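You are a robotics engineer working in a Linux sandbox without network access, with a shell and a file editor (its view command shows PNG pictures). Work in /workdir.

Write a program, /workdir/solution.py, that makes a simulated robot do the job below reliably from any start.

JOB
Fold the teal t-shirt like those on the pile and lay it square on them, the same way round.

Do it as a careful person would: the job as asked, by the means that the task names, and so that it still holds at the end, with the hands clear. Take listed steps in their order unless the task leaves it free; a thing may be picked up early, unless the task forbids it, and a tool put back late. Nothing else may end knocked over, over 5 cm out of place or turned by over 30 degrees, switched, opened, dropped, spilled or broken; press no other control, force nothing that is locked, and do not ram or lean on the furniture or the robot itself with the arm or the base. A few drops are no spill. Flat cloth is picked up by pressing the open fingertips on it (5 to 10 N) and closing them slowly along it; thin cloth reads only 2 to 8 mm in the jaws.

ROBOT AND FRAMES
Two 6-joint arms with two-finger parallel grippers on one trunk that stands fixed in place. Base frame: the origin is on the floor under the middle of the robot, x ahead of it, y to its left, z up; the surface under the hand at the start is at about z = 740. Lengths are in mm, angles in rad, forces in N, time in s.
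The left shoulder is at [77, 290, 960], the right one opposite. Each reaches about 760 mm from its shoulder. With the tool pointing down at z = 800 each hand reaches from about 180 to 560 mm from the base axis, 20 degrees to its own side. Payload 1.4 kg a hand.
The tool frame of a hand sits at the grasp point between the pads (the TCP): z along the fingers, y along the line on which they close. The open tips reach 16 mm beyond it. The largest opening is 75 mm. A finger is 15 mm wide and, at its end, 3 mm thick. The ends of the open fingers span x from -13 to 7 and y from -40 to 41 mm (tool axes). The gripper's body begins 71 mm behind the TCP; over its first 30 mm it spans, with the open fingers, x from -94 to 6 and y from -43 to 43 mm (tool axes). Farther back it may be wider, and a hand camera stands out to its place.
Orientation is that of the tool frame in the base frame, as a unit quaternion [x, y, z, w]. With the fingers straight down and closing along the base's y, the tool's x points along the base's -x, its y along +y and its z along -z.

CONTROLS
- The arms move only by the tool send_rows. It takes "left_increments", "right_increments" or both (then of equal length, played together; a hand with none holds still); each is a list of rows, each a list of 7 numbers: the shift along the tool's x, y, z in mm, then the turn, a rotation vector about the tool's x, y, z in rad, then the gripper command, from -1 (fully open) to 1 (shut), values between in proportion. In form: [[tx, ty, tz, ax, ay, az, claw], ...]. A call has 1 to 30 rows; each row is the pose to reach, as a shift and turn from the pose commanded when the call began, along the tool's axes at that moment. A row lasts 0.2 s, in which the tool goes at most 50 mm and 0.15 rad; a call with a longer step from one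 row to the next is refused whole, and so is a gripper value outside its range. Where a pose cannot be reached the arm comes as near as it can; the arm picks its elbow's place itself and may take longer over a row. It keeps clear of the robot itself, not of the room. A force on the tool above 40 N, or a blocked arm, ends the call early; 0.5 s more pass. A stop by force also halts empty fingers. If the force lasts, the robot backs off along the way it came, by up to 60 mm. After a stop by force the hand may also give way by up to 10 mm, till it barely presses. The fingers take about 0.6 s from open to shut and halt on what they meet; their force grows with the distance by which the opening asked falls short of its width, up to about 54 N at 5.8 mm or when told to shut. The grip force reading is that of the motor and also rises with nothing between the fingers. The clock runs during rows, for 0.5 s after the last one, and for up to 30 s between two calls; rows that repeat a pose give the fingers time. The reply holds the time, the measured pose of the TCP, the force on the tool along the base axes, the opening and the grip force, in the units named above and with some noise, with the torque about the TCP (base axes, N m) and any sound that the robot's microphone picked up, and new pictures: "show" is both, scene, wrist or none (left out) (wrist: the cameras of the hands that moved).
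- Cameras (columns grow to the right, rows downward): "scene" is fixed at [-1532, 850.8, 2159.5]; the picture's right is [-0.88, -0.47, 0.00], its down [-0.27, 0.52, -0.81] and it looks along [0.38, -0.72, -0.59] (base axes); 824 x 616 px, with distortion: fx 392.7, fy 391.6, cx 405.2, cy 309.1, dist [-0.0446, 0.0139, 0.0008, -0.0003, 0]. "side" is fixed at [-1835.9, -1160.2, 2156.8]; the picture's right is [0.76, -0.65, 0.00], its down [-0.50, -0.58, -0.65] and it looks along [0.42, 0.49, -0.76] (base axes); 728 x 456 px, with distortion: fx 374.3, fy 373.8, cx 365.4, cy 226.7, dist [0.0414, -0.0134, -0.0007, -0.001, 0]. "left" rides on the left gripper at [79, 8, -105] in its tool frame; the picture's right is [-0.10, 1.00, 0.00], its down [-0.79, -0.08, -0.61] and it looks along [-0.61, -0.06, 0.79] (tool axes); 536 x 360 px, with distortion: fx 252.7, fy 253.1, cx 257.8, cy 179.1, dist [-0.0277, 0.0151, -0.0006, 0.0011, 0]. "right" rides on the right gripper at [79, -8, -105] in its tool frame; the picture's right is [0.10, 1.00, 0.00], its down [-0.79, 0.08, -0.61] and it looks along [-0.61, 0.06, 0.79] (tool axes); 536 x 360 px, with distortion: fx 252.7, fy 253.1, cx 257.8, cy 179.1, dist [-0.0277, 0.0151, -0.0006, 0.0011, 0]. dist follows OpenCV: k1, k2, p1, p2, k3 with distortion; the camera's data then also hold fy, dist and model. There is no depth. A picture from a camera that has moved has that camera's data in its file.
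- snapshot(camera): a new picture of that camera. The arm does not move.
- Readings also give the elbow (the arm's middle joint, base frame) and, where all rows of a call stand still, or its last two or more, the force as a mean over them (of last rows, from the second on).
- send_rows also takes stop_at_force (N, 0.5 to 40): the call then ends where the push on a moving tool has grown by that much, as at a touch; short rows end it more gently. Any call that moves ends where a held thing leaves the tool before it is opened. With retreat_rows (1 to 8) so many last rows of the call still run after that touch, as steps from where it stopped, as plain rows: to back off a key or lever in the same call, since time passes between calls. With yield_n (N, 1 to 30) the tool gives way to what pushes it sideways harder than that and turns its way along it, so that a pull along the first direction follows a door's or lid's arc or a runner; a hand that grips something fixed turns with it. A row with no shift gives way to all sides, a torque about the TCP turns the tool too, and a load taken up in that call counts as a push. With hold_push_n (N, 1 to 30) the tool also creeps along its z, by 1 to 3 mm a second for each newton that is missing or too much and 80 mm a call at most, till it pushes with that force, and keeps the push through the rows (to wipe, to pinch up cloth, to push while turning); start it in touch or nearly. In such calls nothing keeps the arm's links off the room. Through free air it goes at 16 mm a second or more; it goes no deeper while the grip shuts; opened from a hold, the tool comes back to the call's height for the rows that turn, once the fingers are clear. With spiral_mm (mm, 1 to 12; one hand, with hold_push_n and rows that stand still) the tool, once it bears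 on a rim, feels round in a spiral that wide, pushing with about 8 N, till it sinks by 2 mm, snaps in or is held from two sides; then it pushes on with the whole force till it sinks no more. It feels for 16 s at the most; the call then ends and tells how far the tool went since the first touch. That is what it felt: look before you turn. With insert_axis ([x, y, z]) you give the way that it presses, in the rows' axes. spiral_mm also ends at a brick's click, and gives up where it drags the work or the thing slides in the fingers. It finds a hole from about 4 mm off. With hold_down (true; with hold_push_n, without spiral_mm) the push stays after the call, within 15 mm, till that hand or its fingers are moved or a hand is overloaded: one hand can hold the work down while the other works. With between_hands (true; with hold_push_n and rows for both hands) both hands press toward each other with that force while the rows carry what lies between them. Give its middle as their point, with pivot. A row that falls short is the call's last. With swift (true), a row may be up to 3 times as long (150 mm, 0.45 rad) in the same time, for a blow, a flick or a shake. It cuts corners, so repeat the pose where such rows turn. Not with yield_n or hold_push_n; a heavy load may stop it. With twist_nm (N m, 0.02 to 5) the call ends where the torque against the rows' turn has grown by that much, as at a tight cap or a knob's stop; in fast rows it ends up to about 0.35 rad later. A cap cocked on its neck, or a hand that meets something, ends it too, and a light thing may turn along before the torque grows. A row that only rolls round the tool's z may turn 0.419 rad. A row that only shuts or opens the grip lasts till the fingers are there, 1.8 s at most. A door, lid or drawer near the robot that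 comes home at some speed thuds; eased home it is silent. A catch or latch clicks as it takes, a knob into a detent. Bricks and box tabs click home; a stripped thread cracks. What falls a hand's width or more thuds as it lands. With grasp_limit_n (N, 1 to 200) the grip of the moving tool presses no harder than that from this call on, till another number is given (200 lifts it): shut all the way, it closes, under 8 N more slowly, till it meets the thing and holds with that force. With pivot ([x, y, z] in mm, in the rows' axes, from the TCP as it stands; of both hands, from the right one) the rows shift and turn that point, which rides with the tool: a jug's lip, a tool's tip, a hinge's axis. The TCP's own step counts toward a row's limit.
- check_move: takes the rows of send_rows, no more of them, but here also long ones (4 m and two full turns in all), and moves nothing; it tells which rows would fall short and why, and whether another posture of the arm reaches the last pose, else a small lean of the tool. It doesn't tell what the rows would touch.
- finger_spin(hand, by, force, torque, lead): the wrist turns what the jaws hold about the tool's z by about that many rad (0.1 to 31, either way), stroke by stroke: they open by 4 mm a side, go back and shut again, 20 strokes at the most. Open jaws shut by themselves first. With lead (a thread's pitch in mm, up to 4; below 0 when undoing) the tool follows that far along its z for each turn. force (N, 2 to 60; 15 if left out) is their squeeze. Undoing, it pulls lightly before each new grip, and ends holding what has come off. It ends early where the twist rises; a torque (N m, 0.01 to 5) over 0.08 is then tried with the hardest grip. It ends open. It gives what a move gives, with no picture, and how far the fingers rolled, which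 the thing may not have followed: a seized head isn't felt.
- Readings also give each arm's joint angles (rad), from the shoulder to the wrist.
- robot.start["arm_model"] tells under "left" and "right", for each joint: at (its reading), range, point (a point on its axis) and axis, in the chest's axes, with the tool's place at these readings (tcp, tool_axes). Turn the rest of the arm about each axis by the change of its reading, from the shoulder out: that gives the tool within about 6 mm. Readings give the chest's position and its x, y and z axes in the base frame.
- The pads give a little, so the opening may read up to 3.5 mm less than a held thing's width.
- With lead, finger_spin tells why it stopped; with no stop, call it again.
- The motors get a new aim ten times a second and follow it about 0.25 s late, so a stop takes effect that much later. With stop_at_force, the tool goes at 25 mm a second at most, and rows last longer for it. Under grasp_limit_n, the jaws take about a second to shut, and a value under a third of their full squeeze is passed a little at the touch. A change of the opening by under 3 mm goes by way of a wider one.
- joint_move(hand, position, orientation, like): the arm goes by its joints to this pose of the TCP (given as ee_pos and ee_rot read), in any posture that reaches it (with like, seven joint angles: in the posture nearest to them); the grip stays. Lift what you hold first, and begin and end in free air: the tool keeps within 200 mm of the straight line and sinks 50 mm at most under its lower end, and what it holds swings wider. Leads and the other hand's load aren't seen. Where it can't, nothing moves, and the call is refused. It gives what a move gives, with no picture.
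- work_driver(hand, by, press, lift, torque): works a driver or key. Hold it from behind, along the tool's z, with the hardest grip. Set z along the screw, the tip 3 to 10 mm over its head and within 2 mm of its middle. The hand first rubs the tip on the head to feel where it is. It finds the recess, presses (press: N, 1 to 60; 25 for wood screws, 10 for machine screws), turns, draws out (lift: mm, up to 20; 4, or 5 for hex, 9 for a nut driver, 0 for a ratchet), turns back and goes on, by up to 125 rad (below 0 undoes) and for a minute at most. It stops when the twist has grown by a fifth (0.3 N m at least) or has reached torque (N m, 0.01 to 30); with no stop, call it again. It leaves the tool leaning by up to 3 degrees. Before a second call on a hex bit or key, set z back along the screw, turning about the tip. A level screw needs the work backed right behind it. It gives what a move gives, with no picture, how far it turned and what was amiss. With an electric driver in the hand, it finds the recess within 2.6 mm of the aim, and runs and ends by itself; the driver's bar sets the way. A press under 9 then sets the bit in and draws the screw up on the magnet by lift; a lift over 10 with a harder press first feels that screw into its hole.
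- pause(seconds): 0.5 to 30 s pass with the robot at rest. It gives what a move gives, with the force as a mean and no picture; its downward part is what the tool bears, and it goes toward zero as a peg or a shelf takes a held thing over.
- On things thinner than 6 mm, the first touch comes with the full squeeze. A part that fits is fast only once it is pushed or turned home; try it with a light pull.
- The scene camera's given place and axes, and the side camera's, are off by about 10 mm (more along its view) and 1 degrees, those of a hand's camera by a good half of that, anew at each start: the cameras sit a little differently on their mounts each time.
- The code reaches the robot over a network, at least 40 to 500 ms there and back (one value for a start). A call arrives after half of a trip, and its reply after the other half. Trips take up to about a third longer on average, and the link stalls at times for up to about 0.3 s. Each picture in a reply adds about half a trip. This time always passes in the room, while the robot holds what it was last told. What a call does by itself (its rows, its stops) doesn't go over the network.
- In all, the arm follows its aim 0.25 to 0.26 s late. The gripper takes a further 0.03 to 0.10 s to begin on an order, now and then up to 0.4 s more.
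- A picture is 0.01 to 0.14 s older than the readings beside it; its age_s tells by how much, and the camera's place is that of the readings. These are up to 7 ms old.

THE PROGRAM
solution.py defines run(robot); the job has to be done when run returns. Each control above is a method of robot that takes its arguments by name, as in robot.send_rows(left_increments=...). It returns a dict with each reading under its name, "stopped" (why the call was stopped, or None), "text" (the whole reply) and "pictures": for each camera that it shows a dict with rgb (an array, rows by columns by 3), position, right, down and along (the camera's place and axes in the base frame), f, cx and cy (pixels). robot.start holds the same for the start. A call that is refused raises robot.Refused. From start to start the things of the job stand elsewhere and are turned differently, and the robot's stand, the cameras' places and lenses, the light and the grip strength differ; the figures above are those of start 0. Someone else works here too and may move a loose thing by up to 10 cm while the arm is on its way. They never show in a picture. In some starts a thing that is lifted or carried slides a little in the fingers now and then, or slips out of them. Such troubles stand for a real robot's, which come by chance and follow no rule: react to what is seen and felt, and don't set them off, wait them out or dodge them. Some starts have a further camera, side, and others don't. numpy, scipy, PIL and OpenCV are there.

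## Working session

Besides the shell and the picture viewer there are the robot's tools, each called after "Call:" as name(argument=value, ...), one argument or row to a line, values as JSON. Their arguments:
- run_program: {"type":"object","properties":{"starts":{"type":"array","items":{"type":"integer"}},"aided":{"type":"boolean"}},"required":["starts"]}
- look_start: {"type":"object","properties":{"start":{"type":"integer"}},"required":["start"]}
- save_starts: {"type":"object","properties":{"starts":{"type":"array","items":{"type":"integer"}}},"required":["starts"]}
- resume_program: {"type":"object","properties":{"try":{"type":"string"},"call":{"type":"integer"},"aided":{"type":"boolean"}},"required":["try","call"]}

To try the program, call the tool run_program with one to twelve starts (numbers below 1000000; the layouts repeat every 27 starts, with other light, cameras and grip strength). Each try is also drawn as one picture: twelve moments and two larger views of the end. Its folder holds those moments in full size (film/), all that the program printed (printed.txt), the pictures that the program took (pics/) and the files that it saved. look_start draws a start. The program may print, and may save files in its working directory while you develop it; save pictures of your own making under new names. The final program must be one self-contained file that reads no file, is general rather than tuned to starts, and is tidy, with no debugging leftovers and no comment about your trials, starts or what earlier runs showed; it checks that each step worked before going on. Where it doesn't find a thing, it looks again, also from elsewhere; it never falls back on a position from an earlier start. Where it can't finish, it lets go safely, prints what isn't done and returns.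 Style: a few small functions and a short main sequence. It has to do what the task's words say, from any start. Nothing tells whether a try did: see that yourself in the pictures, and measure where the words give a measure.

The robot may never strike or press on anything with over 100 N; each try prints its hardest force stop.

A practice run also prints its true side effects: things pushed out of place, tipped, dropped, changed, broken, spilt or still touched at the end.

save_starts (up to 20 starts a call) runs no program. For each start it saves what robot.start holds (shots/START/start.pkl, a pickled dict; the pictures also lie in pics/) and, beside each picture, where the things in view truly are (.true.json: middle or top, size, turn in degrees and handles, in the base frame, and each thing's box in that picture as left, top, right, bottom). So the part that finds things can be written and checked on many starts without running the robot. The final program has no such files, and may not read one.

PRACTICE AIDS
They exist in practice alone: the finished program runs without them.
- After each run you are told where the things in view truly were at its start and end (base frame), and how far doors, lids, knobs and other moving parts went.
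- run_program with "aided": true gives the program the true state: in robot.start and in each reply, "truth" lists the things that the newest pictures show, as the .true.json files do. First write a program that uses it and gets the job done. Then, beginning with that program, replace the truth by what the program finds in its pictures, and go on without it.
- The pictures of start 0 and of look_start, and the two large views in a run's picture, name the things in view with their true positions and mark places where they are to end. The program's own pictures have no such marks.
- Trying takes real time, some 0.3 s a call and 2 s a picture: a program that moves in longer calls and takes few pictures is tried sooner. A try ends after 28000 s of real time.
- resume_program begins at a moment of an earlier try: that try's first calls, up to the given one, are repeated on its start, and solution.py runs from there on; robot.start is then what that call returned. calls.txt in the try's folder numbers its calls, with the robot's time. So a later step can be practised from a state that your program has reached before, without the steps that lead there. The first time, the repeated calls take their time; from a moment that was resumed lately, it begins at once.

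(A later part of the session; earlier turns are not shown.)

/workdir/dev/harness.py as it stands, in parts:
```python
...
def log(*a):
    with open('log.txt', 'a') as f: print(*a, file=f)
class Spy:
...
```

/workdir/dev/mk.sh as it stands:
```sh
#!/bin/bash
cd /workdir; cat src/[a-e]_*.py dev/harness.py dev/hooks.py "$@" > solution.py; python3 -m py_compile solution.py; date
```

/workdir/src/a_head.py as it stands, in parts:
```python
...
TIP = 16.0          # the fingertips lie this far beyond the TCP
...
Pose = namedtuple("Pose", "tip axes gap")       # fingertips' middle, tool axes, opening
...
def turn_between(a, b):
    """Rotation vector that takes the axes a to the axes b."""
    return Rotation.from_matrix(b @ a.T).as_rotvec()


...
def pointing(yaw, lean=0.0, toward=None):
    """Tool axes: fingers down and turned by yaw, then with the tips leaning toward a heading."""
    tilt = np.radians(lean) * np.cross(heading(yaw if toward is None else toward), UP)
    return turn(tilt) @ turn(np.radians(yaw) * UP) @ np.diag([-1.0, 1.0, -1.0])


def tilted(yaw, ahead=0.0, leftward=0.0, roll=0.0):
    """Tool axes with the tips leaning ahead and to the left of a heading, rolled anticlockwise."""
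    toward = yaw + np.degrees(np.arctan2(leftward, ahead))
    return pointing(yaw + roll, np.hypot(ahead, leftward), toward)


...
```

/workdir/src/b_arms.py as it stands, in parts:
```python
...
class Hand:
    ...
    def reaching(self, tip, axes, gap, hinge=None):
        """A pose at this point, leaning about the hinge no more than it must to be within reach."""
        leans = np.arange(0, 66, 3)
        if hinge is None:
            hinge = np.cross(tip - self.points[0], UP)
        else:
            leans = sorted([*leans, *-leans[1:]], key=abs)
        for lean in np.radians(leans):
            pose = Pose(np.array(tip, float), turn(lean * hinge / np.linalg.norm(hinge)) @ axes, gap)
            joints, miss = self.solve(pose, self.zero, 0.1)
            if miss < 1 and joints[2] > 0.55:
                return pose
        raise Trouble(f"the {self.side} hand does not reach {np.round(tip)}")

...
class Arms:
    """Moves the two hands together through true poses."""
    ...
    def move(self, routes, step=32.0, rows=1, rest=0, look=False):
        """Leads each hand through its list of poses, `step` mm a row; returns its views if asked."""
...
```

View /workdir/dev/s.png

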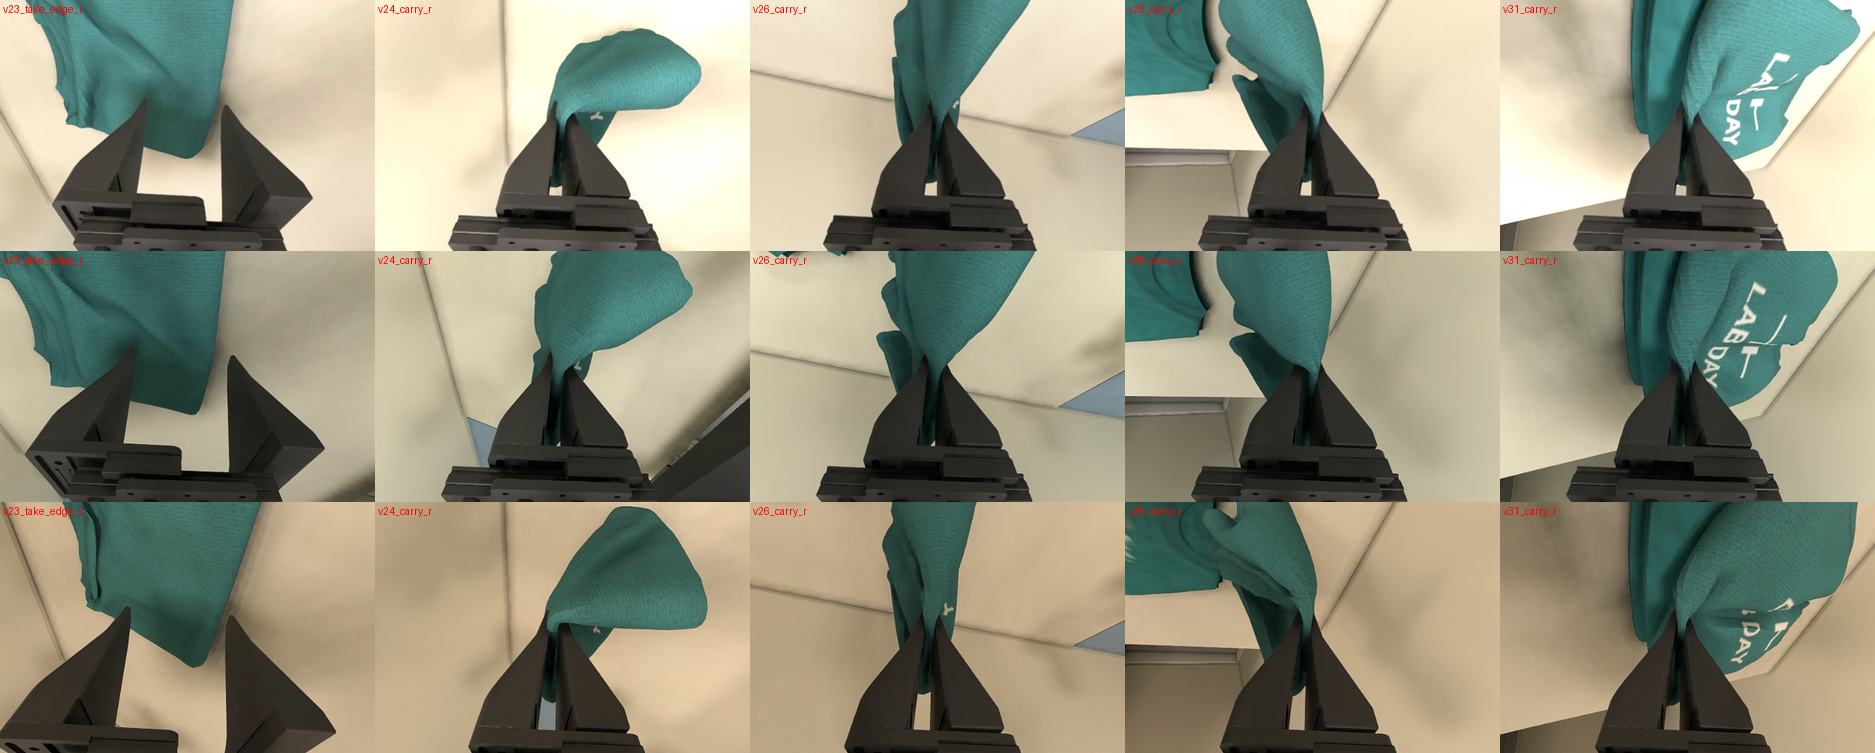

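```bash
cd /workdir; for k in 0 108 13 18 3; do echo == $k; grep -E "^< (surv|find|press)|edge (l|r)|fit (fit_outline|find_strip)" runs/018_start$k/log.txt | grep -v aim | sed -E "s/    fit [a-z_]+ \['[^']*', //; s/^< //" | tr -d "'" | tr '\n' ' ' | sed 's/ \+/ /g; s/edge left/\n L/g;  s/edge right/R/g' | cut -c1-520; echo; done; grep -E "^\[(1[0-9]|2[0-2])\]" runs/018_start0/log.txt | cut -c1-150
```

```text
== 0
survey [192.2 71.6 -7.2] press {l: 9.1, r: 2.0} miss[ 1.5 10.6 20.8]] find_flat [232.6 81.1 -9.9] press {l: 2.0} press {r: 5.4} miss[ 1.3 7.2 14.6]] find_flat [231. -16.3 1.9] 
 L [166. 166. 167. 167. 167. 168. 168. 212. 0. 0. 0. 171. 67.] R [96. 96. 92. 90. 85. 86. 84. 82. 83. 84. 85. 87. 65.] press {r: 2.0} press {l: 2.0} miss[ 1.6 8.8 14.6]] find_strip [[218.3 -20.7 2.7], 170.8, 7.5] 
 L [100. 100. 98. 96. 95. 94. 0. 89. 87. 85. 82. 79. 77.] R [86. 87. 87. 86. 85. 86. 86. 84. 84. 85. 86. 86. 84.] press {l: 2.0, r: 2.0} miss[1.3 2.9 5.9]] find_strip [[219.8 -11. 1.4], 161.4, 218.7] 
 L [ 0. 0. 0. 0. 0. 0. 82. 82. 0. 0. 0. 0. 76.] R [ 0. 0. 0. 0. 0. 0. 0. 81. 83. 83. 80. 80. 78.] find_pile [ 396. -391.7 18.5] press {r: 10.0} 

== 108
survey [193.7 70.4 -7.1] press {l: 6.1, r: 2.0} miss[ 1.8 10.5 21.7]] find_flat [233.8 78.5 -9.8] press {l: 10.5} press {r: 12.5} miss[ 1. 4.6 11.1]] find_flat [229.6 -15.6 2. ] 
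 L [166. 166. 167. 167. 167. 168. 168. 215. 0. 0. 0. 173. 76.] R [91. 92. 92. 90. 85. 83. 82. 81. 83. 85. 86. 87. 69.] press {r: 2.0} press {l: 8.4} miss[1.6 4.6 7.7]] find_strip [[218.8 -13. 2.6], 178.9, 4.5] 
 L [89. 89. 90. 91. 92. 92. 92. 91. 89. 88. 87. 84. 79.] R [91. 91. 92. 91. 91. 89. 88. 88. 88. 0. 90. 89. 86.] press {l: 2.0, r: 2.0} miss[ 0.8 3.9 11. ]] find_strip [[219.1 -3.8 1.2], 168.3, 217.7] 
 L [ 0. 0. 0. 0. 0. 0. 74. 83. 85. 85. 86. 85. 80.] R [ 0. 0. 0. 0. 0. 0. 0. 84. 85. 85. 0. 0. 77.] find_pile [ 397.9 -392.3 18.6] press {r: 7.8} 

== 13
survey [182.6 23.9 8.8] press {l: 2.0, r: 10.5} miss[ 2.2 11.1 18.9]] find_flat [235.2 18. 9.5] press {l: 2.0} press {r: 2.0} miss[0.9 2.6 7.1]] find_flat [226.7 -18.6 1.6] 
 L [166. 166. 167. 167. 168. 168. 168. 217. 0. 0. 215. 175. 82.] R [90. 91. 92. 92. 91. 91. 90. 88. 87. 89. 89. 88. 78.] press {r: 2.0} press {l: 5.3} miss[1.1 3.6 6.4]] find_strip [[217.9 -12.8 0.9], 185.8, 3.2] 
 L [92. 94. 94. 94. 95. 94. 93. 93. 93. 92. 91. 89. 85.] R [93. 94. 94. 94. 94. 94. 94. 93. 90. 0. 90. 88. 86.] press {l: 2.0, r: 2.0} miss[0.9 3. 7.9]] find_strip [[221.6 -16. 1.8], 177.7, 221.3] 
 L [ 0. 0. 0. 0. 0. 0. 88. 90. 90. 90. 89. 87. 78.] R [ 0. 0. 0. 0. 0. 0. 91. 90. 0. 88. 0. 0. 81.] find_pile [ 354. -411.4 -31.5] press {r: 10.5} 

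== 18
survey [155.1 31.6 1. ] press {l: 2.0, r: 5.6} miss[ 1.6 9.4 15.2]] find_flat [232.3 27.4 1.4] press {l: 5.8} press {r: 6.5} miss[1.5 4.1 9. ]] find_flat [219.9 -31.7 3.6] 
 L [165. 166. 167. 167. 168. 168. 168. 216. 0. 0. 208. 172. 78.] R [80. 81. 84. 85. 85. 85. 86. 86. 86. 89. 0. 89. 78.] press {r: 6.4} press {l: 12.9} miss[0.9 3.1 9.6]] find_strip [[213.5 -24.1 2.2], 179.1, 6.9] 
 L [88. 90. 89. 90. 90. 91. 90. 90. 90. 91. 89. 88. 83.] R [88. 88. 90. 91. 91. 91. 91. 90. 89. 92. 91. 89. 87.] press {l: 2.0, r: 2.0} miss[ 1.6 7.4 13.3]] find_strip [[217.9 -23.8 3. ], 175.4, 215.2] 
 L [ 0. 0. 0. 0. 0. 0. 86. 87. 89. 90. 89. 87. 74.] R [ 0. 0. 0. 0. 0. 0. 82. 88. 87. 90. 91. 0. 86.] find_pile [ 307. -399.7 -10.9] press {r: 9.6} 

== 3
survey [255.6 86.3 5.5] press {l: 2.0} press {r: 2.0} miss[0.7 2.2 6.3]] find_flat [222.5 -17.6 2.9] 
 L [165. 166. 167. 167. 168. 167. 167. 212. 0. 0. 0. 177. 87.] R [ 98. 98. 99. 261. 224. 233. 241. 251. 91. 92. 92. 91. 81.] press {r: 5.6} press {l: 2.0} miss[ 1.1 135.3 159.9]] find_strip [[214.1 -16.1 3.1], 187.5, 3.4] 
 L [93. 94. 94. 94. 95. 95. 95. 95. 95. 94. 93. 91. 87.] R [ 92. 93. 95. 254. 231. 235. 243. 93. 93. 94. 94. 93. 91.] press {l: 2.0, r: 2.0} miss[ 1.5 151.1 170.3]] find_strip [[215.9 -12.5 2.5], 183.8, 223.5] 
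 L [ 0. 0. 0. 0. 0. 0. 89. 91. 93. 94. 93. 92. 86.] R [ 0. 0. 0. 231. 232. 233. 243. 93. 0. 0. 0. 0. 85.] find_pile [ 467.5 -343.6 -12.8] press {r: 10.1} 

[10] send_rows t=30.5 real 11 l:[437.7, 222.4, 946.2] F[2.2, -0.8, 0.9] w75.1 r:[474.4, -132.8, 944.6] F[4.0, 1.0, 1.0] w75.0
[11] send_rows t=34.8 real 6 l:[319.9, -21.8, 834.8] F[-3.2, 3.0, 0.0] w45.0 r:[442.7, -407.4, 940.1] F[-1.6, 0.5, -0.6] w44.9
[12] send_rows t=36.6 real 4 l:[241.0, -78.3, 800.6] F[-1.0, 1.0, 1.3] w45.0
[13] send_rows t=37.5 real 2 l:[250.8, -78.9, 775.5] F[-2.5, 3.7, -0.6] w45.0
[14] send_rows t=38.7 real 7 l:[253.1, -79.9, 759.4] F[-0.4, -0.7, 5.9] w45.2
[15] send_rows t=40.8 real 41 l:[256.1, -64.1, 759.4] F[3.0, -4.8, 3.6] w2.4
[16] send_rows t=43.0 real 56 l:[256.4, -39.7, 764.8] F[1.7, -0.7, -0.7] w2.4
[17] send_rows t=45.0 real 50 r:[529.2, -230.0, 904.6] F[-3.7, -0.5, -1.9] w44.9
[18] send_rows t=46.9 real 40 r:[533.9, -217.0, 804.3] F[-0.2, -0.2, 0.9] w44.9
[19] send_rows t=47.8 real 26 r:[532.1, -205.8, 781.0] F[-0.8, 0.1, 0.0] w44.9
[20] send_rows t=49.0 real 29 r:[532.0, -205.1, 758.5] F[0.1, -0.5, 4.6] w44.9
[21] send_rows t=50.0 real 22 r:[532.1, -205.0, 758.3] F[0.8, -0.1, 5.6] w44.9
[22] send_rows t=52.1 real 46 r:[543.8, -185.5, 758.8] F[-4.1, -0.3, 1.2] w2.9
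```

```bash
cd /workdir; sed -i 's/if miss < 1 and joints\[2\] > 0.55:/if miss < 1 and joints[2] > 0.95:/' src/b_arms.py; cat > dev/m4.py <<'E'
def main(robot):
    arms = Arms(Spy(robot)); R = arms.right
    arms.move({R: [Pose(np.array([380, -250, 950.]), pointing(-30, 10), 0), Pose(np.array([380, -380, 930.]), pointing(-90), 0)]})
    leans = list(range(-25, 36, 5)); out = []
    for yaw in (-25, -5, 15):
        for y in (-300, -350, -400, -450):
            for z in (817, 870):
                row = []
                for x in (170, 190, 210, 230, 250, 280, 310):
                    tcp, axes = R.sent
                    path = [Pose(np.array([x, y, z], float), tilted(yaw, a, 0, -90), 0) for a in leans]
                    t = robot.check_move(right_increments=[[*(axes.T @ (p.tip - TIP * p.axes[:, 2] - tcp)).tolist(), *(axes.T @ turn_between(axes, p.axes)).tolist(), 1.0] for p in path])['text']
                    m = re.search(r'fall short: row ([\d, ]+)', t); bad = [int(n) for n in re.findall(r'\d+', m[1])] if m else []
                    good = [a for i, a in enumerate(leans) if i + 1 not in bad]
                    row.append(f'{min(good):3d}..{max(good):3d}' if good else '   none ')
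                    if x == 210 and y == -300 and z == 817: log(t[:600])
                out.append(f'{yaw:4d} {y} {z} ' + ' | '.join(row))
    log('\n'.join(out))
import re
E
dev/mk.sh dev/m4.py
```

```text
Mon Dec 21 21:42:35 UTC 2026
```

Call:
run_program(
  starts=[23],
)

```text
start 23: the program ran to its end; ended at 19 s after 169 calls; force stops 0; side effects: none; picture: runs/020_start23/film.png
truly, at the start (base frame, mm): teal t-shirt middle [437.0, 130.0, 742.0]; folded teal t-shirt middle [281.0, -313.0, 792.0], turned -93.0 degrees; folded teal t-shirt middle [292.0, -317.0, 771.0], turned -92.0 degrees; folded teal t-shirt middle [286.0, -313.0, 750.0], turned -95.0 degrees
truly, at the end (base frame, mm): teal t-shirt middle [437.0, 130.0, 742.0]; folded teal t-shirt middle [281.0, -313.0, 792.0], turned -93.0 degrees; folded teal t-shirt middle [292.0, -317.0, 771.0], turned -92.0 degrees
```

```bash
cd /workdir; cut -c1-500 runs/020_start23/log.txt | tail -30
```

```text
[1] send_rows t=4.3 real 5 r:[378.4, -379.4, 943.6] F[-2.0, 1.3, -1.2] w0.2
       main r aim [ 380. -380.  930.] err [-1.7 -0.2 -1.9]
right hand would fall short: row 10, 11, 12, 13 (row 10: the arm would meet the robot's body; short by 2.0 mm and 0.087 rad; no clear posture reaches the last pose from here; it does with the tool turned by [0.227, 0.471, 0.0] rad about the base axes)
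right hand would fall short: row 11, 12, 13 (row 11: the arm would meet the robot's body; short by 2.0 mm and 0.087 rad; no clear posture reaches the last pose from here; it does with the tool turned by [0.052, 0.524, 0.0] rad about the base axes)
right hand would fall short: row 13 (row 13: the arm would meet the robot's body; short by 2.0 mm and 0.087 rad; no clear posture reaches the last pose from here; it does with the tool turned by [-0.07, 0.244, 0.0] rad about the base axes)
 -25 -300 817 -25..-25 | -25..  0 | -25.. 15 | -25.. 20 | -25.. 25 | -25.. 35 | -25.. 35
 -25 -300 870 -25.. -5 | -25..  5 | -25.. 15 | -25.. 30 | -25.. 35 | -25.. 35 | -25.. 35
 -25 -350 817 -25..-25 | -25..  0 | -25.. 20 | -25.. 25 | -25.. 30 | -25.. 35 | -25.. 35
 -25 -350 870 -25..  5 | -25.. 15 | -25.. 30 | -25.. 35 | -25.. 35 | -25.. 35 | -25.. 35
 -25 -400 817 -25..-25 | -25..  0 | -25.. 20 | -25.. 30 | -25.. 35 | -25.. 35 | -25.. 35
 -25 -400 870 -25.. 35 | -25.. 35 | -25.. 35 | -25.. 35 | -25.. 35 | -25.. 35 | -25.. 35
 -25 -450 817 -25.. 15 | -25.. 20 | -25.. 35 | -25.. 35 | -25.. 35 | -25.. 35 | -25.. 35
 -25 -450 870 -25.. 35 | -25.. 35 | -25.. 35 | -25.. 35 | -25.. 35 | -25.. 35 | -25.. 35
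  -5 -300 817 -25..-10 | -25.. 15 | -25.. 20 | -25.. 25 | -25.. 30 | -25.. 35 | -25.. 35
  -5 -300 870 -25..  0 | -25.. 10 | -25.. 25 | -25.. 35 | -25.. 35 | -25.. 35 | -25.. 35
  -5 -350 817 -25..-10 | -25.. 15 | -25.. 25 | -25.. 35 | -25.. 35 | -25.. 35 | -25.. 35
  -5 -350 870 -25.. 10 | -25.. 35 | -25.. 35 | -25.. 35 | -25.. 35 | -25.. 35 | -25.. 35
  -5 -400 817 -25..-10 | -25.. 15 | -25.. 30 | -25.. 35 | -25.. 35 | -25.. 35 | -25.. 35
  -5 -400 870 -25.. 20 | -25.. 30 | -25.. 35 | -25.. 35 | -25.. 35 | -25.. 35 | -25.. 35
  -5 -450 817 -25.. 25 | -25.. 35 | -25.. 35 | -25.. 35 | -25.. 35 | -25.. 35 | -25.. 35
  -5 -450 870 -25.. 25 | -25.. 35 | -25.. 35 | -25.. 35 | -25.. 35 | -25.. 35 | -25.. 35
  15 -300 817 -25..-10 | -25.. 15 | -25.. 30 | -25.. 35 | -25.. 35 | -25.. 35 | -25.. 35
  15 -300 870 -25..  0 | -25.. 15 | -25.. 35 | -25.. 35 | -25.. 35 | -25.. 35 | -25.. 35
  15 -350 817 -25..-10 | -25.. 10 | -25.. 20 | -25.. 30 | -25.. 35 | -25.. 35 | -25.. 35
  15 -350 870 -25.. 15 | -25.. 20 | -25.. 25 | -25.. 35 | -25.. 35 | -25.. 35 | -25.. 35
  15 -400 817 -25..-10 | -25.. 10 | -25.. 20 | -25.. 35 | -25.. 35 | -25.. 35 | -25.. 35
  15 -400 870 -25.. 10 | -25.. 15 | -25.. 25 | -25.. 35 | -25.. 35 | -25.. 35 | -25.. 35
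  15 -450 817 -25.. 35 | -25.. 35 | -25.. 35 | -25.. 35 | -25.. 35 | -25.. 35 | -25.. 35
  15 -450 870 -25.. 35 | -25.. 35 | -25.. 35 | -25.. 35 | -25.. 35 | -25.. 35 | -25.. 35
```

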